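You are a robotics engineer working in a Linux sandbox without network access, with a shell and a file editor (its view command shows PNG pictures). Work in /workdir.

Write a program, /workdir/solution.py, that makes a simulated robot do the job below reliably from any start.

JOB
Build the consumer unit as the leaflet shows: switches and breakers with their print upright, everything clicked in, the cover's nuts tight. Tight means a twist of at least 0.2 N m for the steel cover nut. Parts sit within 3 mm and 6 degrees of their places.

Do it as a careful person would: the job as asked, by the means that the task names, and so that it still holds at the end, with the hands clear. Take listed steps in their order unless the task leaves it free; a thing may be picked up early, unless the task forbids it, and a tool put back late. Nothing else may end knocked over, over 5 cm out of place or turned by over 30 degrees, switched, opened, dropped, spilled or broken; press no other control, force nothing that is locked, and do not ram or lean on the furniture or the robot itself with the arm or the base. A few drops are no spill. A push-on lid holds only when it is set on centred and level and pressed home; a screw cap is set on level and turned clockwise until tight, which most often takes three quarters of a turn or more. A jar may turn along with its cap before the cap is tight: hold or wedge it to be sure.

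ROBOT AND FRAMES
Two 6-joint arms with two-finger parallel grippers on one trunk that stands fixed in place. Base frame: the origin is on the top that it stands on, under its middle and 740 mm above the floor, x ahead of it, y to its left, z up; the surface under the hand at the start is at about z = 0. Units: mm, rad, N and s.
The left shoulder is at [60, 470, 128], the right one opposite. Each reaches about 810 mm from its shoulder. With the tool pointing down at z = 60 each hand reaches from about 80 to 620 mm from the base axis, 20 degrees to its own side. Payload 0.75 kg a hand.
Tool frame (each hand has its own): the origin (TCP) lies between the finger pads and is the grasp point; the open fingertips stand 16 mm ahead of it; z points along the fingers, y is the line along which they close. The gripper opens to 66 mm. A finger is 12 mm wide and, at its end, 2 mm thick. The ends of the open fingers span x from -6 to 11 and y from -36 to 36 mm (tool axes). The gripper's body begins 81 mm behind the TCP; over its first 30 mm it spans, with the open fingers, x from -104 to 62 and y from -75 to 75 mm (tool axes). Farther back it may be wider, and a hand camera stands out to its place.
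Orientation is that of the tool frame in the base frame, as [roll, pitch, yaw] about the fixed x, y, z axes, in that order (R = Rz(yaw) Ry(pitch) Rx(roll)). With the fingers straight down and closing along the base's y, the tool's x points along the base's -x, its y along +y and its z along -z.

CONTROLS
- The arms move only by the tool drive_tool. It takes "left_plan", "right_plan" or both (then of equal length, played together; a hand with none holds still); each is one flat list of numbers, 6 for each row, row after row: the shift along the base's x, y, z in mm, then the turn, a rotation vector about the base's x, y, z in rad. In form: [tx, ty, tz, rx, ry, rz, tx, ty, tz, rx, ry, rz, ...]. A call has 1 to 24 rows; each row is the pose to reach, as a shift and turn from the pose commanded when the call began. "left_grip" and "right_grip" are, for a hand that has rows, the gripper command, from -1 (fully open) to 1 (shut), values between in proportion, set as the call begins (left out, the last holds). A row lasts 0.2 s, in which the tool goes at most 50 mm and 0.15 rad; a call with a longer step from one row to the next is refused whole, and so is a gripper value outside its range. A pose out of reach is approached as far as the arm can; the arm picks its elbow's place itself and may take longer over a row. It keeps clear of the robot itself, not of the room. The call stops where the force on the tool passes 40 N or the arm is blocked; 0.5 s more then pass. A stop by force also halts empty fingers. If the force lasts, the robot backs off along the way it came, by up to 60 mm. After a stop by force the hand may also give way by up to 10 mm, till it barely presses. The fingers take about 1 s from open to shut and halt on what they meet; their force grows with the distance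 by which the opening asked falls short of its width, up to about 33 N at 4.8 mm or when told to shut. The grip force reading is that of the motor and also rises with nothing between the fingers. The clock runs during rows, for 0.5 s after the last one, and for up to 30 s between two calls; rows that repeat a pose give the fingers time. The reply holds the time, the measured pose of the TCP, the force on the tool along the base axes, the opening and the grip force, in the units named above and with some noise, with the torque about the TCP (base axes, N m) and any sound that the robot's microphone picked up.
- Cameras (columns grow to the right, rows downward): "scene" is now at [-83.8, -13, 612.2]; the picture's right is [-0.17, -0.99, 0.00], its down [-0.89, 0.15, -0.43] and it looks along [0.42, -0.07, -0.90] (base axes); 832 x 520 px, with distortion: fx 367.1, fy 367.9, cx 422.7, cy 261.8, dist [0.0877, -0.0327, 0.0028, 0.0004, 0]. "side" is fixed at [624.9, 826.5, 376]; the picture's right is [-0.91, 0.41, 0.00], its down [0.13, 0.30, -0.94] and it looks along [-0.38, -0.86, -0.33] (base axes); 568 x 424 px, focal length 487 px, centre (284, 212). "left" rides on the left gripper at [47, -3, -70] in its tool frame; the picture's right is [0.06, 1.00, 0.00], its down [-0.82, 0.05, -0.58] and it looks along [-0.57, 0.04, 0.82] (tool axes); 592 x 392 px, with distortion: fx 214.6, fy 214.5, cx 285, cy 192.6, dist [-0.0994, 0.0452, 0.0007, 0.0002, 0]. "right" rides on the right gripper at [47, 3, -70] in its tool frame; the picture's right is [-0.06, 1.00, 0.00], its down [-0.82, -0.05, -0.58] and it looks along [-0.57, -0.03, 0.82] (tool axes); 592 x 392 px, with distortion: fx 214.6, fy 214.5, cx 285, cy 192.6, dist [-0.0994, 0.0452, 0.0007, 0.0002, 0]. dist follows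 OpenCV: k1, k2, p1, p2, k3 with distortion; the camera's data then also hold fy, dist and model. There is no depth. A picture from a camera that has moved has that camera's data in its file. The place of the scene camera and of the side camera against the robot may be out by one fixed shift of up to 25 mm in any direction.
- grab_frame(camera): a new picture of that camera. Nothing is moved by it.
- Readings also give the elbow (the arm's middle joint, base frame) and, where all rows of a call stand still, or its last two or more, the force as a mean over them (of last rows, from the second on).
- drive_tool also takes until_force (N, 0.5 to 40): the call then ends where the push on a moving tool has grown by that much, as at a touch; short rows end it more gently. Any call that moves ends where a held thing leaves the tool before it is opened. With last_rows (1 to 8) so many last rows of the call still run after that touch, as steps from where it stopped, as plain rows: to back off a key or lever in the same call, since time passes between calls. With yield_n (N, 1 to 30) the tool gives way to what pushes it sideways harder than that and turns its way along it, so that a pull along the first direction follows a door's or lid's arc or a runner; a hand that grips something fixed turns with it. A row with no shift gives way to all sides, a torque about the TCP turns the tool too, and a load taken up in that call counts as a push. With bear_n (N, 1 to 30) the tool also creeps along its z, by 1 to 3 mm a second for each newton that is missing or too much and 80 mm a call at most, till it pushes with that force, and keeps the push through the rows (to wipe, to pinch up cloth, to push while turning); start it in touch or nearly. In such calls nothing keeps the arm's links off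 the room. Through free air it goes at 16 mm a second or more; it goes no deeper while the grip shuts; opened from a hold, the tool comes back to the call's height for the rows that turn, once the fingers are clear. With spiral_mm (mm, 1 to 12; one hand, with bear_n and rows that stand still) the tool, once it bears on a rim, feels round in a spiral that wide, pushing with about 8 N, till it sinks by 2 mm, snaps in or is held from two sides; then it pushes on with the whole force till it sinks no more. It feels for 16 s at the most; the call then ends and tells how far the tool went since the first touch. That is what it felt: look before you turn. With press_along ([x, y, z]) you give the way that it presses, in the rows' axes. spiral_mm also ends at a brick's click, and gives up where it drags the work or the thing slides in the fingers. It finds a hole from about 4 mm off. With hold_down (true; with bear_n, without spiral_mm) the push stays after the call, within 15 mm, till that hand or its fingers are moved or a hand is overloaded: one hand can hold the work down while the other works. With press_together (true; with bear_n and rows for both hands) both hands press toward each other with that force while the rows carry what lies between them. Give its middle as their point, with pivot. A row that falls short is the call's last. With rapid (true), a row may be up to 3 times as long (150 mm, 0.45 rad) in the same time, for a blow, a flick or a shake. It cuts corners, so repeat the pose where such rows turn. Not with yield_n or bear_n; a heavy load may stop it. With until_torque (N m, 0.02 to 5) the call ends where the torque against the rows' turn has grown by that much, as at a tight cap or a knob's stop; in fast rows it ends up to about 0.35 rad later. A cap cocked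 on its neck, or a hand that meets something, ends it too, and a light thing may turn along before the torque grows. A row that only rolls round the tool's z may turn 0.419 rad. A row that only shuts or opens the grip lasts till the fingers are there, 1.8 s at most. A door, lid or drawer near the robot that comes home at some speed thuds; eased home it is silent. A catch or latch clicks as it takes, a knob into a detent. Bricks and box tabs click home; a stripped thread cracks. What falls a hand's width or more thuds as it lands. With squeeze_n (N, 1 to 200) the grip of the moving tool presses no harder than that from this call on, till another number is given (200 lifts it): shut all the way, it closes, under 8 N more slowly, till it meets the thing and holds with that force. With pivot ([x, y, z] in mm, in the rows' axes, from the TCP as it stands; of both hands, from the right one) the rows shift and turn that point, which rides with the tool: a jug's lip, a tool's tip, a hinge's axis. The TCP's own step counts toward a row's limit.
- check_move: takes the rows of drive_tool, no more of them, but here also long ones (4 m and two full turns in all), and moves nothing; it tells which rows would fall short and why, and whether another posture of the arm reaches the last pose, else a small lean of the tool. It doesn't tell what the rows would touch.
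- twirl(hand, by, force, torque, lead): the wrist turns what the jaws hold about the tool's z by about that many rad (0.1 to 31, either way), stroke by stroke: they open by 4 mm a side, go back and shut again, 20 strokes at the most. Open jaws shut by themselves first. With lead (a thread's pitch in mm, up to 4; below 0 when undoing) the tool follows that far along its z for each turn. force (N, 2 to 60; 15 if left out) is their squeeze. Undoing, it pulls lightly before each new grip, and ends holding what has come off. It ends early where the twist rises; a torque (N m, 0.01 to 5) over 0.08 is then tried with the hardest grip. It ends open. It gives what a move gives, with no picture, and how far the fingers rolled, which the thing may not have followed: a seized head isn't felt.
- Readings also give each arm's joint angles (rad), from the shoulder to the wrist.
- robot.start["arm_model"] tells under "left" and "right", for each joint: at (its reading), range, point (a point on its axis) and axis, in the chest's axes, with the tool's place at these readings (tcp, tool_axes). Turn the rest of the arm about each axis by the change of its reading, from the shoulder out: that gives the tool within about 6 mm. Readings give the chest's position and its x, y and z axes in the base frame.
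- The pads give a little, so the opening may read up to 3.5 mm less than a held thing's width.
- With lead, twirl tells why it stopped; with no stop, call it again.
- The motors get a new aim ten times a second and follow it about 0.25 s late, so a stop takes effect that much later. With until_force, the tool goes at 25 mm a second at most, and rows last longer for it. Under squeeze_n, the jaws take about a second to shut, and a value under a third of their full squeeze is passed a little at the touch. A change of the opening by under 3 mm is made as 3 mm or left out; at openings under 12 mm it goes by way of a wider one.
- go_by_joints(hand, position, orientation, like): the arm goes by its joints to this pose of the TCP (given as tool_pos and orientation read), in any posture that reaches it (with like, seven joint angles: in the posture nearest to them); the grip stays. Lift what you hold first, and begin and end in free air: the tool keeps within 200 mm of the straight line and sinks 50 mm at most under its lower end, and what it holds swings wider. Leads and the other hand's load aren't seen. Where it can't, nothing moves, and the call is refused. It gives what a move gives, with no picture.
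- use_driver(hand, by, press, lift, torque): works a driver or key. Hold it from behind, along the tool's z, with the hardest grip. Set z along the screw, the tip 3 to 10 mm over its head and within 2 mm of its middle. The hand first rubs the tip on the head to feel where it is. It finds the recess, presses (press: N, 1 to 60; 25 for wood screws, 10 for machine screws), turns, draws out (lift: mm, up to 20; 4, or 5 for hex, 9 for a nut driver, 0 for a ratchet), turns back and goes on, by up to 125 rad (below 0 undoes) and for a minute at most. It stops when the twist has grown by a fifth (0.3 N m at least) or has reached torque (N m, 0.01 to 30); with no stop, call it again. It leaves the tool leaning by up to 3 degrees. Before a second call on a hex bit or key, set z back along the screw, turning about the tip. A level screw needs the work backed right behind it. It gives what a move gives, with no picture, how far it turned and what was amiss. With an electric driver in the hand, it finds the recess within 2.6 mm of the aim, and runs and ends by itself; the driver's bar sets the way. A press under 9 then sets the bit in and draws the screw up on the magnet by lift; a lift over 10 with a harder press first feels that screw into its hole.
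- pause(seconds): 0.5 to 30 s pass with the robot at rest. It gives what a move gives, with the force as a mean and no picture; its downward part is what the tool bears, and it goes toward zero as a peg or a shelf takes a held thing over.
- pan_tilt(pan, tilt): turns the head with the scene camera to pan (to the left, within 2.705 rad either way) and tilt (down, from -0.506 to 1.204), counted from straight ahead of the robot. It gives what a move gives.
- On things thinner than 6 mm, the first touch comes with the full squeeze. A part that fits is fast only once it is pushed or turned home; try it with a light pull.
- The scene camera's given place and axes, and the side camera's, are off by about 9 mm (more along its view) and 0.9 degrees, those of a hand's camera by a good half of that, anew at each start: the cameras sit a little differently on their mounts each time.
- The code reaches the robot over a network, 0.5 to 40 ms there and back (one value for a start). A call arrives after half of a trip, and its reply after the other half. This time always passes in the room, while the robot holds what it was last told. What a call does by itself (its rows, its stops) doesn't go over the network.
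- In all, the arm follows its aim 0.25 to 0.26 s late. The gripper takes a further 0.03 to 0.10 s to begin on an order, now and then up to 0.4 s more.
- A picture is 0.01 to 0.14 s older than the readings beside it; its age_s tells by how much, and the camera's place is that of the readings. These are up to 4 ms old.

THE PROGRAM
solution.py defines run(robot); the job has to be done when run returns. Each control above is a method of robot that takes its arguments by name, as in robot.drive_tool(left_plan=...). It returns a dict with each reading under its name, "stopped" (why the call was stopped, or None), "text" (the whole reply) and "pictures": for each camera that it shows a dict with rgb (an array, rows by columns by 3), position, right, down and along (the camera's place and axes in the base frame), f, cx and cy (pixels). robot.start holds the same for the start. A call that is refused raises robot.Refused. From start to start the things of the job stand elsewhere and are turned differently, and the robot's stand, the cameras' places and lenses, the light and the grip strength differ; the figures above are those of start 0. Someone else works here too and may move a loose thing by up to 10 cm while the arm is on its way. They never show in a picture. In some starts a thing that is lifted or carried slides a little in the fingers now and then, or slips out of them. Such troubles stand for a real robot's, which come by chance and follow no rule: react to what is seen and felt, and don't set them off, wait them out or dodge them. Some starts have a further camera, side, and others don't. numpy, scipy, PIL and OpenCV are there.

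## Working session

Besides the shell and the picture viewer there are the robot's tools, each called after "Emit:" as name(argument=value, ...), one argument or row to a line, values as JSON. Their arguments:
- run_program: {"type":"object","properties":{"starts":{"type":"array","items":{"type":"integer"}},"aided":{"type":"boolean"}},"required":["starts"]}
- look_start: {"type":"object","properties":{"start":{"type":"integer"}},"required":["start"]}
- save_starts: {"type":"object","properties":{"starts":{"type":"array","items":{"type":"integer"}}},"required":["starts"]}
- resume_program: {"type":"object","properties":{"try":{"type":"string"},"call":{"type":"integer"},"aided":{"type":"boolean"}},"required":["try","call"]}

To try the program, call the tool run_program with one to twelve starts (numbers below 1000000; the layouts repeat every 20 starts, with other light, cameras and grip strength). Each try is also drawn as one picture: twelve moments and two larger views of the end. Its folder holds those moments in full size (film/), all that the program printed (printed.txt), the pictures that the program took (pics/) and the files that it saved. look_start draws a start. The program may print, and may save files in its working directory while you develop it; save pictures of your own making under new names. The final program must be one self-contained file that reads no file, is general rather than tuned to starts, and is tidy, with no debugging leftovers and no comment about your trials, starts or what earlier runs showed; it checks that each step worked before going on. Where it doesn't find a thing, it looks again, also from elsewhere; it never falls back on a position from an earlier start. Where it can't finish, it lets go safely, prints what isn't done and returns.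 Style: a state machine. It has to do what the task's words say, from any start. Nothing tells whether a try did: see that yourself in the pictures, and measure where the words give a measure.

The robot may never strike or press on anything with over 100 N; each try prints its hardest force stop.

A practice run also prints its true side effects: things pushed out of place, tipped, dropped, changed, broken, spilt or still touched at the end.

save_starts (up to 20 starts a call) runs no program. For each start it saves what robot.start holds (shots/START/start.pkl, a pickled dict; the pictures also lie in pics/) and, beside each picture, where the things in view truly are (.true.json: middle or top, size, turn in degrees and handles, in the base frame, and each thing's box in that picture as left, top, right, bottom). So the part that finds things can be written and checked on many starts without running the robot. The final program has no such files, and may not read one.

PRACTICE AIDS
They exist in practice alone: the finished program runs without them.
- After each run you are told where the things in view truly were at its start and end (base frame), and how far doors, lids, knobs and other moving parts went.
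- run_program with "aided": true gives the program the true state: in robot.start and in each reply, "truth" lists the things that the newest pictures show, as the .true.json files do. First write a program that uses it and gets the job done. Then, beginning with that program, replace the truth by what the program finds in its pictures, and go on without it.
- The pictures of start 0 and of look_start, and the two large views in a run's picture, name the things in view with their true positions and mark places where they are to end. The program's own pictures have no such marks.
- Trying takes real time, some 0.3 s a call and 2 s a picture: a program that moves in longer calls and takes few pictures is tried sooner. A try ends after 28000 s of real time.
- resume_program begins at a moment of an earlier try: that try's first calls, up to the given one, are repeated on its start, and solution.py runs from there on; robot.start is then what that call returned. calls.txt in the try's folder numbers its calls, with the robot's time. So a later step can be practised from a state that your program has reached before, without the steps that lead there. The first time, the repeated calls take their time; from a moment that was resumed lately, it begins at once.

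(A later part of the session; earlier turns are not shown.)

```bash
cd /workdir; cat src/h_plan.py src/g_room.py
```

```text
# ---------------------------------------------------------------- planning the grips

# Corners of the hand that come nearest to the ground, and where the hands meet to pass a part over.
HAND_CORNERS = np.vstack([corners for corners, _ in HAND_BODY])
MEETING_POINTS = np.array([(290, 0, 170), (230, 0, 200), (330, 0, 230)])
Move = collections.namedtuple('Move', 'action arm grip station taker', defaults=[None])


def strain(side, tools, floor):
    """What poses of the tool cost the arm, with no regard to things in the way; infinite if it can't take them."""
    cost = np.full(tools.shape[:-2], np.inf)
    lowest = (tools[..., 2, :3] @ HAND_CORNERS.T).min(-1) + tools[..., 2, 3]
    likely = (tools[..., 2, 2] < 0.1) & (lowest > floor)
    q = joints_for(side, tools[likely])
    tilt, room = np.arccos(np.clip(-tools[likely][:, 2, 2], -1, 1)), leeway(q)
    cost[likely] = np.where(room > 0, 1 + 0.5 * tilt ** 2 + 5 * np.maximum(0, 1.1 - q[:, 2]) ** 2
                            + 8 * np.maximum(0, 0.25 - room) ** 2 + 2 * (tilt > 1.1) * (lowest[likely] < 70), np.inf)
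    return cost


def reach_in(kind, tool):
    """How far the fingertips of a grip reach past the part's nearest edge between them."""
    points = apply(inverse(tool), kind.beads)
    return TIP[2] - points[np.abs(points[:, 0] - TIP[0]) < 16, 2].min()


def free_spots(scene, room, kind):
    """Flat and roomy spots, to the left, in the middle and to the right, where a part can be set down."""
    spots = np.mgrid[130:420:15, -360:361:15].reshape(2, -1).T
    around = turns(np.arange(12) * pi / 6, 2)[:, :2, 0] * (0.85 * kind.shape.radius + 6)
    spots = spots[np.ptp(scene.ground(spots[:, None] + around), axis=1) == 0]
    beads = np.pad(spots, ((0, 0), (0, 1)), constant_values=20)[:, None] + 0.0
    gaps = Room(lambda points: -np.inf, room.obstacles).clearance(beads, np.array([kind.shape.radius + 25]))
    spots, gaps = spots[gaps > -15], gaps[gaps > -15]
    return [spots[(norm(spots - aim, axis=1) - 2.5 * gaps).argmin()]
            for aim in ((210, 0), (250, 190), (250, -190)) if len(spots)]


class Planner:
    """Finds the cheapest chain of picks, set-downs and hand-overs that brings a part to a seat, or to any free spot.

    Its graph joins holds (an arm with a grip) to the poses at which they can take or leave the part,
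    and these to places, which gather the poses that look the same: the goal, where the part is now, and
    others. Edges are checked for collisions only once they lie on the cheapest path; least is the gap
    that they must leave. After setbacks, chance has a say in the costs, so that other ways are tried.
    """

    def __init__(self, scene, arms, thing, seat, least, setbacks):
        self.arms, self.kind, self.room = arms, thing.kind, Room.of(scene, thing)
        self.seats, self.least, self.checked = seat is not None, least, {}
        kind, holder = thing.kind, next((arm for arm in arms if arm.held is thing), None)
        self.grips = list(kind.grips) + ([holder.actual_grip()] if holder else [])
        self.spare = np.array([9] * len(kind.grips) + [3] * bool(holder))
        self.holds = list(itertools.product(arms, self.grips))
        usable = np.array([not holder or grip is not self.grips[-1] or arm is holder for arm, grip in self.holds])
        places = [(0, scene.base.pose @ seat)] if self.seats else []
        places += [] if holder else [(1, self.levelled(thing))]
        stances = itertools.product(free_spots(scene, self.room, kind), kind.stances[~kind.rare])
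        places += [((i + 2) * self.seats, kind.resting(R, spot, scene.ground(spot))) for i, (spot, R) in enumerate(stances)]
        self.place = np.repeat([number for number, _ in places], len(kind.same))
        self.poses = np.array([T @ same for _, T in places for same in kind.same]).reshape(-1, 4, 4)
        self.goal = len(self.holds) + len(self.poses)
        self.start = (arms.index(holder) + 1) * len(self.grips) - 1 if holder else self.goal + 1

        cost = self.strains(self.poses, scene.ground(self.poses[:, :3, 3]))
        cost[~usable] = np.inf
        if self.seats:
            cost[:, self.place == 0] += [[self.seating(grip, same) for same in kind.same] for _, grip in self.holds]
        hold, at = np.nonzero(np.isfinite(cost))
        weight = cost[hold, at]
        for i in np.flatnonzero((self.place[at] == 1) | (hold == self.start)):
            arm, grip = self.holds[hold[i]]
            weight[i] += 0.1 * norm(joints_for(arm.side, self.poses[at[i]] @ grip.tool) - arm.q)
        edges = [(hold, len(self.holds) + at, weight)] + ([self.hand_overs(usable)] if kind in BARS else [])
        rows, columns, weights = map(np.concatenate, zip(*edges))
        weights += np.random.default_rng(setbacks).random(len(weights)) * min(setbacks, 3) * 0.6
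        self.graph = csr_matrix((np.append(weights, np.full(len(self.poses), 0.01)), (
            np.append(rows, np.arange(len(self.holds), self.goal)), np.append(columns, self.goal + self.place))),
            shape=(self.goal + len(places) + 2,) * 2)

    def seating(self, grip, same):
        """What a grip costs at the seat; more if the hand leans over the modules that are in already."""
        return grip.seating * (4 if self.kind in MODULES and (same @ grip.tool)[0, 2] > 0 else 1)

    @staticmethod
    def levelled(thing):
        """A thing's pose; a round one is turned about its axis till its y is level."""
        T = thing.pose
        return T @ pose(rot_z(math.atan2(T[2, 1], T[2, 0]))) if thing.kind.round else T

    def strains(self, poses, ground):
        tools = poses @ np.array([grip.tool for grip in self.grips])[:, None]
        return np.vstack([strain(arm.side, tools, ground + self.spare[:, None]) for arm in self.arms])

    def hand_overs(self, usable):
        """The edges between holds of the two arms that can meet in the air, each at an own part of the bar."""
        self.meetings = np.array([pose(R, MEETING_POINTS[i % 3]) for i, R in enumerate(
            Rotation.random(450, np.random.default_rng(3)).as_matrix())])
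        self.meeting_cost = self.strains(self.meetings, 70)
        self.meeting_cost[~usable] = np.inf
        left, right = np.split(self.meeting_cost, 2)
        along = np.array([apply(grip.tool, TIP)[0] for grip in self.grips])
        cost = np.where(np.abs(along[:, None] - along) > 20, (left[:, None] + right).min(2), np.inf)
        a, b = np.nonzero(np.isfinite(cost))
        return a, b + len(self.grips), cost[a, b] + 0.5

    def check(self, a, b):
        """The stations that an edge stands for, and what they add to its cost."""
        arm, grip = self.holds[a]
        if b >= len(self.holds):
            at = b - len(self.holds)
            least = self.least - 2 * (self.seats and self.place[at] == 0)
            station = Station(self.room, arm.side, self.kind, self.poses[at], grip, least)
            return {a: station}, station.cost
        for i in np.argsort(self.meeting_cost[a] + self.meeting_cost[b])[:3]:
            stations = {}
            for own, other in ((a, b), (b, a)):
                (arm, grip), (partner, its_grip) = self.holds[own], self.holds[other]
                posture = Posture(partner.side, joints_for(partner.side, self.meetings[i] @ its_grip.tool))
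                stations[own] = Station(self.room.with_arm(posture, its_grip.width), arm.side, self.kind,
                                        self.meetings[i], grip, 4.0, lifts=False)
            if np.isfinite(cost := stations[a].cost + stations[b].cost):
                return stations, cost
        return None, np.inf

    def chain(self):
        """The nodes of the cheapest path that is free of collisions, or None."""
        for _ in range(400):
            cost, before = dijkstra(self.graph, directed=False, indices=self.goal, return_predecessors=True)
            if cost[self.start] > 100:
                return None
            nodes = [self.start]
            while nodes[-1] != self.goal:
                nodes.append(before[nodes[-1]])
            fresh = [edge for edge in map(tuple, map(sorted, itertools.pairwise(nodes)))
                     if edge[0] < len(self.holds) and edge not in self.checked]
            if not fresh:
                return nodes
            for edge in fresh:
                self.checked[edge], extra = self.check(*edge)
                self.graph[edge] += min(extra, 1000)
                if np.isinf(extra):
                    break
            else:
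                if len(self.checked) > 40:
                    return nodes
        return None

    def next_move(self):
        nodes = self.chain()
        if nodes is None:
            return None
        if self.start >= len(self.holds):
            hold, action = nodes[2], 'pick'
            return Move(action, *self.holds[hold], self.checked[hold, nodes[1]][hold])
        stations = self.checked[tuple(sorted(nodes[:2]))]
        if nodes[1] < len(self.holds):
            return Move('hand_over', *self.holds[self.start], stations[self.start],
                        Move('pick', *self.holds[nodes[1]], stations[nodes[1]]))
        action = 'seat' if self.seats and self.place[nodes[1] - len(self.holds)] == 0 else 'set_down'
        return Move(action, *self.holds[self.start], stations[self.start])


# ---------------------------------------------------------------- keeping clear

# The camera's post and the arms' pedestals; the leaflet with its stand, in the leaflet's own frame.
FIXTURES = blocks_of([box((-120, 50), (-50, 50), (0, 130), 'robot'), box((-130, 25), (-25, 25), (0, 700), 'robot'),
                      *(box((60 - r, 60 + r), (s * 470 - r, s * 470 + r), (0, top), 'robot')
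                        for s in SIDES for r, top in ((105, 15), (75, 180)))])
LEAFLET = blocks_of([box((-210, 210), (0, 300), (-60, 0), 'white')])
LEAFLET_ON_BENCH = pose(rot_x(radians(60)), (0, 122, 3))
AMPLE, HIGH_ROAD = 30.0, 95.0


def beads_at(side, q, beads):
    """The forearm's beads and the given ones of the tool, in the base frame, for each row of joint angles."""
    posture = Posture(side, q)
    forearm = posture.elbow[:, None] + np.linspace(0, 1, 7)[:, None] * (posture.wrist - posture.elbow)[:, None]
    points = np.hstack([beads[:, :3] @ posture.tool[:, :3, :3].transpose(0, 2, 1) + posture.tool[:, None, :3, 3], forearm])
    return points, np.append(beads[:, 3], np.full(7, 45))


def carried(kind, held_at):
    """The beads of a part that a hand holds at a pose in its tool frame."""
    return np.pad(apply(held_at, kind.beads), ((0, 0), (0, 1)))


class Room:
    """The ground, and obstacles that each have a pose and blocks; round ones are turned about their z."""

    def __init__(self, ground, obstacles):
        self.ground, self.obstacles = ground, obstacles

    @classmethod
    def of(cls, scene, without):
        return cls(scene.ground, [(np.eye(4), FIXTURES, False), (scene.bench.pose @ LEAFLET_ON_BENCH, LEAFLET, False)]
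                   + [(thing.pose, thing.kind.blocks, thing.kind.round) for thing in scene.things if thing is not without])

    def with_arm(self, posture, opening):
        return Room(self.ground, self.obstacles + [
            (posture.tool, hand_blocks(opening), False),
            (pose(posture.forearm, posture.elbow), blocks_of(FOREARM_SHAPE.solids), False)])

    def clearance(self, points, radii):
        """How far each row of beads is from everything, up to AMPLE."""
        flat, reach = points.reshape(-1, 3), np.tile(radii, len(points)) + AMPLE
        gaps = flat[:, 2] - self.ground(flat)
        for T, blocks, round_ in self.obstacles:
            low, high = blocks[:, 0].min(0), blocks[:, 1].max(0)
            top = T[2, 3] + np.maximum(T[2, :3] * low, T[2, :3] * high).sum()
            which = np.flatnonzero(flat[:, 2] - reach < top)
            local = (flat[which] - T[:3, 3]) @ T[:3, :3]
            near = np.maximum(low - local, local - high).max(1) < reach[which]
            which, local = which[near], local[near]
            if round_:
                local = np.column_stack([norm(local[:, :2], axis=1), np.zeros(len(local)), local[:, 2]])
            beyond = np.maximum(blocks[:, 0] - local[:, None], local[:, None] - blocks[:, 1])
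            distance = norm(np.maximum(beyond, 0), axis=2) + np.minimum(beyond.max(2), 0)
            gaps[which] = np.minimum(gaps[which], distance.min(1))
        return np.minimum((gaps.reshape(len(points), -1) - radii).min(1), AMPLE)


def levers(side, path):
    """About how far the hand goes for each rad of each joint."""
    return np.array([norm(Posture(side, path).tool[:, :3, 3] - SHOULDERS[side], axis=1).max(), 450, 450, 250, 250, 250])


def sampled(side, corners, pitch):
    """Joint angles along straight lines between corners, about that many mm of the hand's way apart."""
    path, scale = [corners[:1]], levers(side, corners)
    for a, b in itertools.pairwise(corners):
        path.append(np.linspace(a, b, 2 + int(norm((b - a) * scale) / pitch))[1:])
    return np.vstack(path)


def lacking(gaps, wanted, ramp):
    """The most by which the gaps along a path fall short; from its ends on, what is wanted grows by a ramp."""
    steps = ramp * np.arange(len(gaps))
    return (np.minimum(wanted, np.minimum(gaps[0] + steps, gaps[-1] + steps[::-1]) - 3) - gaps).max()


def route(room, side, start, goal, beads):
    """The corners of a way by the joints that keeps clear: straight if it can, else raised and drawn in."""
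    draw, raised = np.random.default_rng(2), np.array([0, -1, 0, 0, 0, 0])
    detours = [[]] + [vias for lift in (0.07, 0.15, 0.27, 0.42) for a, b in [(start + raised * lift, goal + raised * lift)]
                      for vias in ([a], [b], [a, b])]
    for _ in range(90):
        lift, fold = draw.uniform(0.05, 0.4, 2), draw.uniform(0, 0.8)
        middle = start + (goal - start) * draw.random(6) + raised * (lift.mean() + fold) + (0, 0, 1.3 * fold, 0, 0, 0)
        detours.append([start + raised * lift[0], np.clip(middle, LOWEST, HIGHEST), goal + raised * lift[1]])
    best, shortfall = None, 22
    for vias in detours:
        corners = np.array([start, *vias, goal])
        path = sampled(side, corners, 14)
        points, radii = beads_at(side, path, beads)
        gaps, heights = room.clearance(points, radii), (points[..., 2] - radii).min(1)
        short = max(lacking(gaps, AMPLE - 6, 2.5), min(6, 0.3 * lacking(heights, HIGH_ROAD, 5)))
        if leeway(path).min() > min(0, leeway(start), leeway(goal)) - 0.03 and gaps.min() > min(6, gaps[0], gaps[-1]) - 1 \
                and short < shortfall:
            best, shortfall = corners, short
            if shortfall <= 0:
                break
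    return best


class Exit:
    """The straight way of a hand from where it holds a part to where it is clear, with or without the part."""

    def __init__(self, room, side, kind, at, tool, opening, laden):
        line = np.repeat(tool[None], 18, 0)
        line[:, :3, 3] += np.arange(18)[:, None] * 8 * (UP if laden else -tool[:3, 2])
        path = joints_for(side, line)
        path = path[np.logical_and.accumulate((leeway(path) > 0) & (np.abs(path - path[0]).max(1) < 1.2))]
        self.path, self.tightest = None, -np.inf
        if len(path) > 1:
            hand = beads_at(side, path, hand_beads(round(opening)))
            gaps = room.clearance(*hand)
            load = beads_at(side, path, carried(kind, inverse(tool) @ at)) if laden else hand
            rest = (room if laden else Room(room.ground, [(at, kind.blocks, kind.round)])).clearance(*load)
            end = (np.minimum(np.minimum(gaps, rest), 20) + 0.1 * np.minimum(load[0][..., 2].min(1), 90)).argmax()
            if min(gaps[end], rest[end]) > 9:
                self.path, self.tightest = path[:end + 1], gaps[:end + 1].min()


class Station:
    """A hand with a grip on a part at a pose: how it gets there and away, and what that costs."""

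    def __init__(self, room, side, kind, at, grip, least, lifts=True):
        self.at, self.tool, self.least, self.cost = at, at @ grip.tool, least, np.inf
        for gap in (14, 8):
            self.opening = min(OPEN, grip.width + gap)
            self.empty = self.laden = Exit(room, side, kind, at, self.tool, self.opening, False)
            if self.empty.tightest > least + 0.4 * (gap - 8):
                break
        if lifts and self.empty.tightest > least:
            self.laden = Exit(room, side, kind, at, self.tool, grip.width, True)
        tightest = min(self.empty.tightest, self.laden.tightest)
        if tightest > least:
            self.cost = 0.3 * (gap == 8) + 1.2 * max(0.0, 1 - (tightest - least) / 5)
```

```bash
cd /workdir; cat src/c3_kinds.py; cat src/f_view.py
```

```text
X, Y, Z = np.eye(3)
Grip = collections.namedtuple('Grip', 'tool width seating')


def grips(point, closing, outward, leans, width, seats=False, rise=0, sink=0, tip=TIP):
    """Grips with the fingertips at a point, the hand leaning about the line that it closes along.

    A leaning hand holds the part farther out by up to rise, and reaches past the point by up to sink.
    """
    found = []
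    for lean, flip in itertools.product(leans, SIDES):
        z, y = -rot(closing * radians(lean)) @ outward, flip * closing
        R = np.column_stack([np.cross(y, z), y, z])
        at = point + (outward * rise + z * sink) * abs(math.sin(radians(lean)))
        found.append(Grip(pose(R, at - R @ tip), width, (lean / 27) ** 2 if seats and abs(lean) <= 45 else np.inf))
    return found


def module_grips(poles):
    """Across the nose, which seats it; across its height and across its width, to move it."""
    found = grips((0, 0, 50.5), Y, Z, range(-90, 91, 15), 44.8, True, 7)
    for x, y in itertools.product(SIDES, SIDES):
        found += grips((0, 33 * y, 22), Z, x * X, (-30, 0, 30), 44)
    for lean in range(0, 360, 45):
        outward = rot_x(radians(lean)) @ Z
        found += grips(np.array([0, 0, 28]) + 11 * outward, X, outward, [0], 18 * poles - 0.7)
    return found


def bar_grips(height, hold):
    """Across the middle, which seats it; across one end, to hand it over."""
    return grips((0, 0, hold), Y, Z, range(-45, 46, 15), 12, True, 1.5) \
        + grips((29, 0, 7), Y, Z, range(30, 181, 30), 12) + grips((-29, 0, 7), Y, Z, range(-180, -29, 30), 12) \
        + [grip for s in SIDES
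           for grip in grips((28 * s, 0, height / 2), Z, X * s, (-90, -75, -60, -45, 45, 60, 75, 90), height)]


# How a part goes in: the heights over its seat at which it meets what guides it and at which it is surely
# inside that, how well it has to be lined up, how far along the rail it is aimed off, and whether it clicks.
Entry = collections.namedtuple('Entry', 'meets inside tolerance aside clicks', defaults=[0, True])


class Kind:
    """What the parts of one sort share: their shape, how they lie, and how they are held.

    ups and rare_ups are the directions that point up as they lie. Half turns about the axes in halves leave
    them the same, and about those in flips nearly so, which is best told by looking at their tops.
    """

    def __init__(self, name, shape, ups, rare_ups=(), halves=(), flips=(), round_=False, grips=(), entry=None):
        self.name, self.shape, self.round, self.entry = name, shape, round_, entry
        self.grips = [grip for grip in grips if self.clears(grip)]
        self.halves = [np.eye(3)] + [rot(axis * pi) for axis in halves]
        self.same = np.array([self.turned(R) for half in self.halves
                              for R in turns(np.arange(24 if round_ else 1) * pi / 12, 2) @ half])
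        self.flips = [self.turned(rot(axis * pi)) for axis in flips]
        self.blocks = blocks_of(shape.solids)
        self.beads = thinned(shape.edge[shape.sharp], 2 + shape.radius / 12)
        stances = []
        for i, up in enumerate([*ups, *rare_ups]):
            rest = rot_between(up, UP) if up[2] >= 0 else rot_x(pi)
            period = next(n for n in (1, 15, 30) if self.turn_between(rot_z(n * pi / 15) @ rest, rest) < 0.01)
            stances += [(rot_z(n * pi / 15) @ rest, i >= len(ups)) for n in range(period)]
        self.stances, self.rare = map(np.array, zip(*stances))
        self.heights = self.stances[:, 2] @ shape.middle - (self.stances[:, 2] @ shape.hull.T).min(1)

    def clears(self, grip):
        """Whether the fingers, a little open, are clear of the part."""
        beads = hand_beads(round(grip.width + 4))
        return (self.shape.distance(apply(grip.tool, beads[:, :3])) - beads[:, 3]).min() > 0

    def stance_of(self, T):
        """The number of a stance that has the same side up as a pose."""
        return (self.stances[:, 2] @ T[2, :3]).argmax()

    def turned(self, R):
        return pose(R, self.shape.middle - R @ self.shape.middle)

    def turn_between(self, A, B):
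        """The least turn that makes two orientations look the same."""
        if self.round:
            return min(math.acos(np.clip(A[:, 2] @ B @ half[:, 2], -1, 1)) for half in self.halves)
        return min(math.acos(np.clip((np.sum(A * (B @ half)) - 1) / 2, -1, 1)) for half in self.halves)

    def resting(self, R, middle, ground):
        """The pose with this orientation that has its middle over a point and touches the ground."""
        return pose(R, (*(middle[:2] - (R @ self.shape.middle)[:2]), ground - (self.shape.hull @ R[2]).min()))


def unit_of(solids):
    """The base with whatever has been built into it."""
    return Kind('base', Shape(solids, lines=[((x, -16, 23.9), (x, 16, 23.9)) for x in range(-81, 82, 18)]), [Z])


def module(name, colour, poles):
    lying = [X, -X]
    return Kind(name, Shape(module_solids(colour, poles), 1.0), [Z] + lying * (poles - 1), lying * (2 - poles) + [Y, -Y],
                flips=[Z], grips=module_grips(poles), entry=Entry(5, 4, sizes((1.2, 1.2, 2), 1.3), -0.5))


def terminal_bar(name, colour):
    return Kind(name, Shape(bar_solids(colour), 0.8), [Z, Y], [-Z], [Z], grips=bar_grips(25, 9),
                entry=Entry(7.3, 6, sizes((0.9, 0.9, 2), (2.5, 1.3, 1.1))))


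BENCH, BASE = Kind('bench', Shape(bench_solids(), 3.0), [Z]), unit_of(base_solids())
COVER = Kind('cover', Shape(cover_solids(), 1.5), [Z], halves=[Z], grips=grips((0, -52, 56), Y, Z, range(-45, 46, 15), 12, True, 4),
             entry=Entry(23, 10, sizes((0.7, 0.7, 2), (1, 0.7, 0.35)), clicks=False))
GROMMET = Kind('grommet', Shape(grommet_solids(), 0.6), [Z, X], [-Z, unit(X + Z)], flips=[X], round_=True,
               grips=grips((0, 0, 11), Y, Z, range(0, 181, 10), 28, True, 1.5, 2.5),
               entry=Entry(6, 4.5, sizes((0.8, 0.8, 2), (2, 2, 180))))
NUT = Kind('nut', Shape(nut_solids(), 0.6), [Z], [X, -Z], round_=True,
           grips=grips((0, 0, 8), Y, Z, [0], 26, True, tip=TIP * Z)
           + grips((0, 0, 9), Y, Z, range(15, 181, 15), 26, False, 1, 2),
           entry=Entry(18.5, 13, sizes((0.7, 0.7, 2), (1.5, 1.5, 180)), clicks=False))
BUSBAR = Kind('busbar', Shape(busbar_solids(), 0.8), [Z], [Y, -Z], [Z], [X], grips=bar_grips(14, 6),
              entry=Entry(7.3, 6, sizes((0.8, 0.8, 2), (2.5, 1, 0.7)), clicks=False))
EARTH_BAR, NEUTRAL_BAR = terminal_bar('earth bar', 'green'), terminal_bar('neutral bar', 'blue')
MAIN_SWITCH, TRIP_SWITCH = module('main switch', 'red', 2), module('trip switch', 'black', 2)
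YELLOW, BLUE, GREEN = (module(f'{colour} breaker', colour, 1) for colour in ('yellow', 'blue', 'green'))
BLANK = Kind('blanking module', Shape(module_solids(None, 1), 1.0), [Z, X], [Y, -Z], [Z], grips=module_grips(1),
             entry=Entry(21, 4, sizes((0.9, 1.2, 2), 1.1), 1.0))
BARS = (BUSBAR, EARTH_BAR, NEUTRAL_BAR)
MODULES = (MAIN_SWITCH, TRIP_SWITCH, YELLOW, BLUE, GREEN, BLANK)
# Kinds that are searched for together, and those that differ by the colour of their levers alone.
FAMILIES = ((COVER,), MODULES, (BUSBAR,), (EARTH_BAR,), (NEUTRAL_BAR,), (GROMMET, NUT))
FAMILY = {kind: family for family in FAMILIES for kind in family}
TWINS = {kind: twins for twins in (MODULES[:2], MODULES[2:5]) for kind in twins}

# The leaflet's steps: a kind of part, and its seat in the base.
STEPS = [(kind, pose(None, seat)) for kind, seat in (
    *((GROMMET, (*hole, FLOOR + 0.1)) for hole in HOLES),
    *((kind, (*seat[:2], FLOOR)) for kind, seat in zip(BARS, BAR_SEATS.values())),
    *((kind, (x, 0, 19)) for kind, x in ((MAIN_SWITCH, -81), (TRIP_SWITCH, -45), (YELLOW, -18), (YELLOW, 0), (BLUE, 18),
                                         (BLUE, 36), (GREEN, 54), (GREEN, 72), (BLANK, 90))),
    (COVER, (0, 0, 15.3)),
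    *((NUT, (*stud, 66.3)) for stud in STUDS))]


# ---------------------------------------------------------------- looking

TABLE = np.array([(85, -540), (670, 540)])
NUDGE = spread((5, 5, 0), (0, 0, 3))


def on_table(points):
    """Whether points lie over the table, and off the feet of the arms and of the camera's post."""
    flat = points[..., :2]
    feet = np.min([norm(flat - foot[:2], axis=-1) for foot in (*SHOULDERS.values(), np.zeros(2))], 0)
    return ((flat > TABLE[0]) & (flat < TABLE[1])).all(-1) & (feet > 125)


class Camera(Frame):
    def __init__(self, belief, name, local, doubt, parent=None):
        super().__init__(belief, local, doubt, parent)
        self.name, self.gains = name, np.ones(3)

    def balance(self, colours):
        """Sets the gains so that the bright, nearly grey ones among these colours come out grey."""
        for width in (0.22, 0.1):
            red, blue, bright = tints(colours)
            grey = colours[(np.hypot(red, blue) < width) & (bright > 110) & (bright < 235)]
            if len(grey) > 20:
                change = np.median(grey[:, 1:2] / grey, axis=0)
                self.gains, colours = self.gains * change, colours * change


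class Scene:
    """The things that are known, the ground under them, and the steps that are left."""

    def __init__(self):
        self.belief, self.steps = Belief(), list(STEPS)
        self.bench, self.base, self.parts = None, None, []

    @property
    def things(self):
        return [self.base] * bool(self.base) + self.parts

    def missing(self, kind):
        """How many more parts of a kind the steps call for than are known and not in doubt."""
        return sum(step[0] is kind for step in self.steps) - sum(part.kind is kind and part.misses < 2 for part in self.parts)

    def build_in(self, part):
        """Ticks a step off, and makes its part one with the base."""
        kind, seat = self.steps.pop(0)
        self.parts.remove(part)
        self.base.kind = unit_of(self.base.kind.shape.solids + [(apply(seat, c), paint) for c, paint in kind.shape.solids])

    def ground(self, points, margin=0):
        points = np.asarray(points, float)[..., :2]
        if not self.bench:
            return np.zeros(points.shape[:-1])
        local = (points - self.bench.pose[:2, 3]) @ self.bench.pose[:2, :2]
        return MAT_TOP * ((local > BENCH.shape.low[:2] - margin) & (local < BENCH.shape.high[:2] + margin)).all(-1)

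    def over_base(self, kind, T):
        """Whether a part at a pose reaches in over the base's rim."""
        if not kind.entry:
            return False
        local = apply(inverse(self.base.pose) @ T, kind.beads)
        return (np.abs(local[:, :2]) < BASE.shape.high[:2] - 6).all(1).any()

    def laid(self, kind, R, middle, shift, turn):
        """Where a thing comes to rest over a point, and the doubt about that, which is more on the mat's edge."""
        T = kind.resting(R, middle, 0)
        hull = apply(T, kind.shape.hull)
        feet = hull[hull[:, 2] < MAT_TOP - 1]
        under = self.ground(feet + 4 * unit(feet - feet.mean(0)))
        if np.ptp(under) == 0:
            tilt = min(0.4, 17 / kind.shape.radius)
            return shifted(T, UP * under[0]), spread((shift, shift, 0.35), (tilt, tilt, turn))
        tilt = min(12, 450 / np.ptp(feet[:, :2], axis=0).min())
        return shifted(T, UP * (under.mean() + self.ground(middle)) / 2), spread((shift, shift, 4), (tilt, tilt, turn))

    def blindness(self, part, eye):
        """How poor the view of a part is from a place: hidden, untelling, or the same as an earlier one."""
        points = apply(part.pose, part.kind.shape.face[:20]) - eye
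        others = [(thing.kind.shape, shifted(thing.pose, -eye)) for thing in self.things if thing is not part]
        hidden = (cast(others, unit(points))[0] < norm(points, axis=1)).mean()
        return 4 * hidden + 8 * part.untold(eye) + 2 * sum(norm(eye - vantage) < 70 for vantage in part.vantages)

    def settle(self, part):
        """Corrects the belief by the fact that a loose part touches the ground and doesn't sink into it."""
        if not part.kind.entry or part.parent or self.over_base(part.kind, part.pose):
            return
        for _ in range(3):
            points = apply(part.pose, part.kind.beads)
            least, most = (points[:, 2] - self.ground(points, margin) for margin in (2.5, -2.5))
            gaps = least if least.min() > 0 else most
            if least.min() > 1.5 or most.min() < -1:
                self.belief.update(part.slopes(points[gaps.argmin()])[2:3], np.eye(1), -gaps.min(keepdims=True))


class Sighting:
    """A kind of part, fitted to a picture from a guess at its pose, and how well it suits the picture.

    If its kind is in doubt, its twins are tried too, and a nut has to show its hole.
    """

    def __init__(self, view, kind, guess, doubt, others, in_doubt=False, tries=1):
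        eye, picture, fits = view.camera.pose, view.picture, []
        into = lever(np.zeros(3), eye[:3, :3].T)
        for seed in range(tries):
            fits.append(Fit(picture, kind.shape, inverse(eye) @ guess, into @ doubt @ into.T + spread(0.2, 0.1), others, seed))
            if fits[-1].match > 0.88 or not fits[-1].searched:
                break
        fit = max(fits, key=lambda fit: fit.match)
        if in_doubt and kind in TWINS:
            kind = max(TWINS[kind], key=lambda twin: Surface(picture, twin.shape, fit.pose, others, 66.1).evidence)
        self.kind, self.fit, self.pose = kind, fit, eye @ fit.pose
        self.surface = Surface(picture, kind.shape, fit.pose, others)
        if in_doubt and kind is NUT:
            hole = fit.hits[norm(fit.outline.points[:, :2], axis=1) < 4]
            fit.match *= min(1.0, hole.sum() / (0.8 * len(hole) + 0.1))
        spare = fit.match - (0.8 if kind is NUT else 0.7)
        self.good = spare > 0 and self.surface.match + min(spare, 0.1) > 0.6 and fit.support > 10
        self.merit = self.surface.evidence + 8 * (fit.hits - 0.6) @ (fit.outline.length * fit.outline.weight)
        self.merit *= 0.8 if kind.rare[kind.stance_of(self.pose)] else 1
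        if kind.round:
            self.merit *= fit.match ** (5 if kind is NUT else 1) / mottling(picture, kind.shape, fit.pose)


class Guesses:
    """A kind's stances over spots on the ground, scored by how much of the free picture they explain."""

    def __init__(self, view, kind, spots, pitch, free, rare):
        shape, picture = kind.shape, view.picture
        self.picture, self.kind, self.into = picture, kind, inverse(view.camera.pose)
        turned = (self.into[:3, :3] @ kind.stances).transpose(1, 0, 2)
        paint, edges = shape.face_paint[:80], np.flatnonzero(shape.sharp & ~shape.drawn)
        self.area = np.float32(shape.face_area * np.bincount(shape.face_paint)[paint] / np.bincount(paint)[paint])
        materials, layer = np.unique(paint, return_inverse=True)
        self.worth = np.array([picture.evidence(material) for material in materials])
        self.layer = np.int32(layer * len(free))
        self.face, self.normal = (np.float32(turned @ v[:80].T) for v in (shape.face - shape.middle, shape.face_normal))
        edges = edges[np.argsort(shape.edge_lot[edges])[:110]]
        self.edge, self.run, self.left, self.right = (np.float32(turned @ v[edges].T) for v in (
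            shape.edge - shape.middle, unit(shape.run), shape.left, shape.right))

        spots = np.column_stack([spots, view.scene.ground(spots)])
        around = spots + np.vstack([np.eye(3)[:2], -np.eye(3)[:2], [0, 0, 0]])[:, None] * shape.radius / 3
        around = apply(self.into, around + UP * kind.heights.mean())
        at = picture.index(*picture.pixel(*around.T))
        likely = ((self.worth[np.bincount(layer).argmax(), at] > 0.3) & free[at]).any(1)
        distance = np.median(norm(around[:, likely], axis=2)) if likely.any() else 1000
        self.edges = picture.edges(int(np.clip(0.8 * pitch * picture.f / distance, 2, 12)))
        stances = np.flatnonzero(rare | ~kind.rare)
        self.stance = np.tile(stances, likely.sum())
        self.middle = np.repeat(spots[likely], len(stances), 0) + kind.heights[self.stance, None] * UP
        self.score = np.zeros(len(self.stance))
        for count, least in ((16, 0.1), (48, 0.3)):
            self.keep(self.by_colour(np.arange(len(self.score)), free, count)[1] > least)
        self.rescore(np.arange(len(self.score)), free)

    def keep(self, which):
        self.stance, self.middle, self.score = self.stance[which], self.middle[which], self.score[which]

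    def batches(self, rows):
        """The guesses, some at a time: their stances, their middles and the directions from these to the camera."""
        for i in range(0, len(rows), 500):
            middle = np.float32(apply(self.into, self.middle[rows[i:i + 500]]))
            yield slice(i, i + 500), self.stance[rows[i:i + 500]], middle.T[..., None], -unit(middle).T[..., None]

    def by_colour(self, rows, free, count=80):
        """The evidence of the faces, and that for each square mm of them."""
        score, whole = np.zeros((2, len(rows)))
        for part, stance, middle, sight in self.batches(rows):
            area = np.maximum((self.normal[:, stance, :count] * sight).sum(0), 0) * self.area[:count]
            at = self.picture.index(*self.picture.pixel(*(middle + self.face[:, stance, :count])))
            score[part] = (area * free.take(at) * self.worth.take(self.layer[:count] + at)).sum(1)
            whole[part] = area.sum(1)
        return score, score / (whole + 1)

    def by_edges(self, rows, free):
        """The share of the edges that show."""
        share = np.zeros(len(rows))
        for part, stance, middle, sight in self.batches(rows):
            left, right = ((normal[:, stance] * sight).sum(0) > 0 for normal in (self.left, self.right))
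            points, run = middle + self.edge[:, stance], self.run[:, stance]
            u, v = run[:2] - points[:2] * (run[2] / np.maximum(points[2], 1))
            at, length = self.picture.index(*self.picture.pixel(*points)), np.sqrt(u * u + v * v + 1e-6)
            weight = ((left != right) + np.float32(0.3) * (left & right)) * length
            hits = (self.edges[0].take(at) * (v * v - u * u) - self.edges[1].take(at) * 2 * u * v) / length ** 2
            share[part] = (np.where(free.take(at), np.maximum(hits, 0), 0.25) * weight).sum(1) / (weight.sum(1) + 1e-6)
        return share

    def rescore(self, rows, free):
        colour, density = self.by_colour(rows, free)
        self.score[rows] = 0
        rows, colour = rows[density > 0.3], colour[density > 0.3]
        self.score[rows] = colour * np.maximum(self.by_edges(rows, free) - 0.15, 0) ** 1.5
        self.keep(self.score > 0)

    def take(self, place, reach):
        """Takes the guesses near a place out, and yields the best of those that differ."""
        near = norm(self.middle[:, :2] - place[:2], axis=1) < reach
        rows, chosen = np.flatnonzero(near), []
        for row in rows[np.argsort(-self.score[rows])][:150]:
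            R, middle = self.kind.stances[self.stance[row]], self.middle[row]
            if all(norm(middle - at) > 0.7 * reach or self.kind.turn_between(R, other) > 0.45 for other, at in chosen):
                chosen.append((R, middle))
                yield self.score[row] * 0.93 ** len(chosen), self.kind, R, middle
        self.keep(~near)


class View:
    """One picture, and what it tells about the scene. robot lists the shapes of the arms with their poses."""

    def __init__(self, scene, camera, shot, robot):
        self.scene, self.camera, self.shot = scene, camera, shot
        self.picture = Picture(shot, camera.gains)
        self.robot = [(shape, inverse(camera.pose) @ T) for shape, T in robot]

    def placed(self, without=None):
        into = inverse(self.camera.pose)
        return self.robot + [(thing.kind.shape, into @ thing.pose) for thing in self.scene.things if thing is not without]

    def slopes(self, frame, point):
        return (frame.slopes(point) if frame else 0) - self.camera.slopes(point)

    def doubt(self, frame, point):
        slopes = self.slopes(frame, point)
        return slopes @ self.scene.belief.covariance @ slopes.T

    def sight(self, thing, slack=np.zeros((6, 6)), in_doubt=False):
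        into = lever(np.zeros(3), thing.parent.pose[:3, :3]) if thing.parent else np.eye(6)
        doubt = self.doubt(thing, thing.pose[:3, 3]) + into @ slack @ into.T
        return Sighting(self, thing.kind, thing.pose, doubt, self.placed(thing), in_doubt, 3)

    def take(self, thing, fit):
        """Lets a fit of a thing correct the belief."""
        eye, distance = self.camera.pose, norm(fit.pose[:3, 3])
        floor = spread(0.1 + 0.0006 * distance, 0.1 + 5 / fit.shape.radius)
        floor[:3, :3] += np.outer(fit.pose[:3, 3], fit.pose[:3, 3]) * (0.002 + 0.1 / fit.shape.radius) ** 2
        softer = np.linalg.inv(np.eye(6) + fit.information @ floor)
        pull = fit.pull + fit.information @ difference(fit.pose, inverse(eye) @ thing.pose)
        slopes = lever(np.zeros(3), eye[:3, :3].T) @ self.slopes(thing, thing.pose[:3, 3])
        self.scene.belief.update(slopes, softer @ fit.information, softer @ pull)

    def track(self, thing, slack=None):
        """Corrects the belief by a thing where it is expected, or shifted within a slack; tells whether it showed."""
        sighting = self.sight(thing)
        if slack is not None and not (sighting.good and sighting.fit.match > 0.85):
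            wider = self.sight(thing, slack)
            if wider.good and (not sighting.good or wider.fit.match > sighting.fit.match + 0.04):
                sighting = wider
                thing.loosen(slack)
        if sighting.good:
            self.take(thing, sighting.fit)
            self.scene.settle(thing)
        return sighting.good

    def best_way_round(self, sighting, thing):
        """A sighting of a thing, or a better one with the thing turned end for end."""
        rivals = [Sighting(self, sighting.kind, sighting.pose @ flip, spread(2.5, 3), self.placed(thing), True, 2)
                  for flip in sighting.kind.flips]
        return max([sighting, *rivals], key=lambda rival: (rival.good, rival.merit))

    def on_ground(self, pixels):
        """Where the rays through pixels meet the table; far off for those that don't."""
        rays, eye = self.picture.rays(pixels) @ self.camera.pose[:3, :3].T, self.camera.pose[:3, 3]
        return eye[:2] + rays[..., :2] * eye[2] / np.maximum(-rays[..., 2:], 1e-3)

    def over_table(self):
        """Every third pixel of those that show the table or what lies on it."""
        pixels = np.mgrid[:self.picture.width:3, :self.picture.height:3].reshape(2, -1).T
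        return pixels[on_table(self.on_ground(pixels)) & self.picture.usable(pixels)]

    def find_bench(self):
        picture, pixels = self.picture, self.over_table()
        blue = picture.suits([MATERIAL['mat']])[MATERIAL['mat']].reshape(picture.valid.shape) > 0.5
        pixels = pixels[cv2.erode(blue.astype(np.uint8), np.ones((5, 5))).take(picture.index(*pixels.T)) > 0]
        if len(pixels) < 200:
            return None
        middle, size, angle = cv2.minAreaRect(np.float32(self.on_ground(pixels)))
        R = rot_z((radians(angle) + pi / 2 * (size[0] < size[1])) % pi - pi)
        guess = pose(R, np.array([*middle, MAT_TOP]) - R[:, 1] * BENCH.shape.middle[1])
        sighting = Sighting(self, BENCH, guess, spread((15, 15, 1), (0.1, 0.1, 2)) + self.doubt(None, guess[:3, 3]), [])
        return sighting if sighting.fit.match > 0.55 else None

    def free(self, without):
        """The pixels that neither the robot nor a known thing covers."""
        placed = self.placed(without) + [(BENCH.shape, inverse(self.camera.pose) @ self.scene.bench.pose)]
        solids = [apply(T, corners) for shape, T in placed for corners, material in shape.solids
                  if material not in ('mat', 'wood')]
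        return (self.picture.valid & ~self.picture.covered(solids, 1)).ravel()

    def find(self, kinds, centre, radius, without=None, rare=False, patience=4):
        """Yields the best sighting at each place near a point where something unexplained looks like these kinds."""
        scene, size = self.scene, kinds[0].shape.radius
        pitch, reach = max(4.0, size / 11), 8 + 0.3 * size
        spots = np.mgrid[-radius:radius:pitch, -radius:radius:pitch].reshape(2, -1).T
        spots = spots[(norm(spots, axis=1) <= radius) & on_table(spots + centre[:2])] + centre[:2]
        free = self.free(without)
        lists = [Guesses(self, kind, spots, pitch, free, rare) for kind in kinds]
        while patience and any(len(guesses.score) for guesses in lists):
            first = max(lists, key=lambda guesses: guesses.score.max(initial=0))
            place = first.middle[first.score.argmax()]
            tries = sorted((guess for guesses in lists for guess in guesses.take(place, reach)), key=lambda t: -t[0])
            sightings, others = [], self.placed(without)
            for score, kind, R, middle in tries[:8]:
                if score > 0.3 * tries[0][0]:
                    guess, doubt = scene.laid(kind, R, middle, pitch, 8)
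                    doubt += self.doubt(scene.bench, guess[:3, 3])
                    sightings.append(Sighting(self, kind, guess, doubt, others, in_doubt=True))
            best = max(sightings, key=lambda sighting: sighting.merit)
            if not best.good:
                patience -= 1
                continue
            yield best
            free = self.free(without)
            for guesses in lists:
                guesses.rescore(np.flatnonzero(norm(guesses.middle - place, axis=1) < 170), free)

    def adopt(self, sighting, thing=None):
        """Makes a sighting a new loose thing, or the new state of a known one, and returns that."""
        scene, kind = self.scene, sighting.kind
        up = sighting.pose[:3, :3] @ kind.stances[kind.stance_of(sighting.pose), 2]
        local, doubt = scene.laid(kind, rot_between(up, UP) @ sighting.pose[:3, :3],
                                  apply(sighting.pose, kind.shape.middle), 50, 20)
        askew = max(0.0, math.acos(min(up[2], 1)) - radians(3))
        doubt += spread((0, 0, askew * kind.shape.radius), math.degrees(askew))
        if scene.over_base(kind, sighting.pose):
            local, doubt = sighting.pose, spread(10, 10)
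        thing = thing or Thing(scene.belief, kind, local, doubt)
        thing.kind = kind
        thing.put(local, doubt)
        self.take(thing, sighting.fit)
        scene.settle(thing)
        return thing

    def find_again(self, thing, radius):
        """Looks afresh at what lies near a thing's place, and tells whether it is there."""
        kinds = FAMILY.get(thing.kind, [thing.kind])
        sightings = [self.sight(thing, in_doubt=True),
                     *itertools.islice(self.find(kinds, thing.middle, radius, thing, True, 2), 1)]
        best = self.best_way_round(max(sightings, key=lambda sighting: (sighting.good, sighting.merit)), thing)
        return best.good and bool(self.adopt(best, thing))

    def surface(self, thing):
        return Surface(self.picture, thing.kind.shape, inverse(self.camera.pose) @ thing.pose, self.placed(thing))

    def follow_up(self, thing):
        """Tracks a loose thing whose place is in plain view; looks round for it if it has gone, and at last forgets it."""
        if self.surface(thing).share > 0.5:
            thing.misses = 0 if self.track(thing, NUDGE) or self.find_again(thing, 130) else thing.misses + 1
            if thing.misses > 2 and thing in self.scene.parts:
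                self.scene.parts.remove(thing)

    def take_stock(self, centre, radius, rare):
        """Adopts the missing parts that show near a point."""
        for family in FAMILIES:
            found = self.find(family, centre, radius, rare=rare)
            while max(map(self.scene.missing, family)) > 0 and (sighting := next(found, None)):
                self.scene.parts.append(self.adopt(sighting))
```

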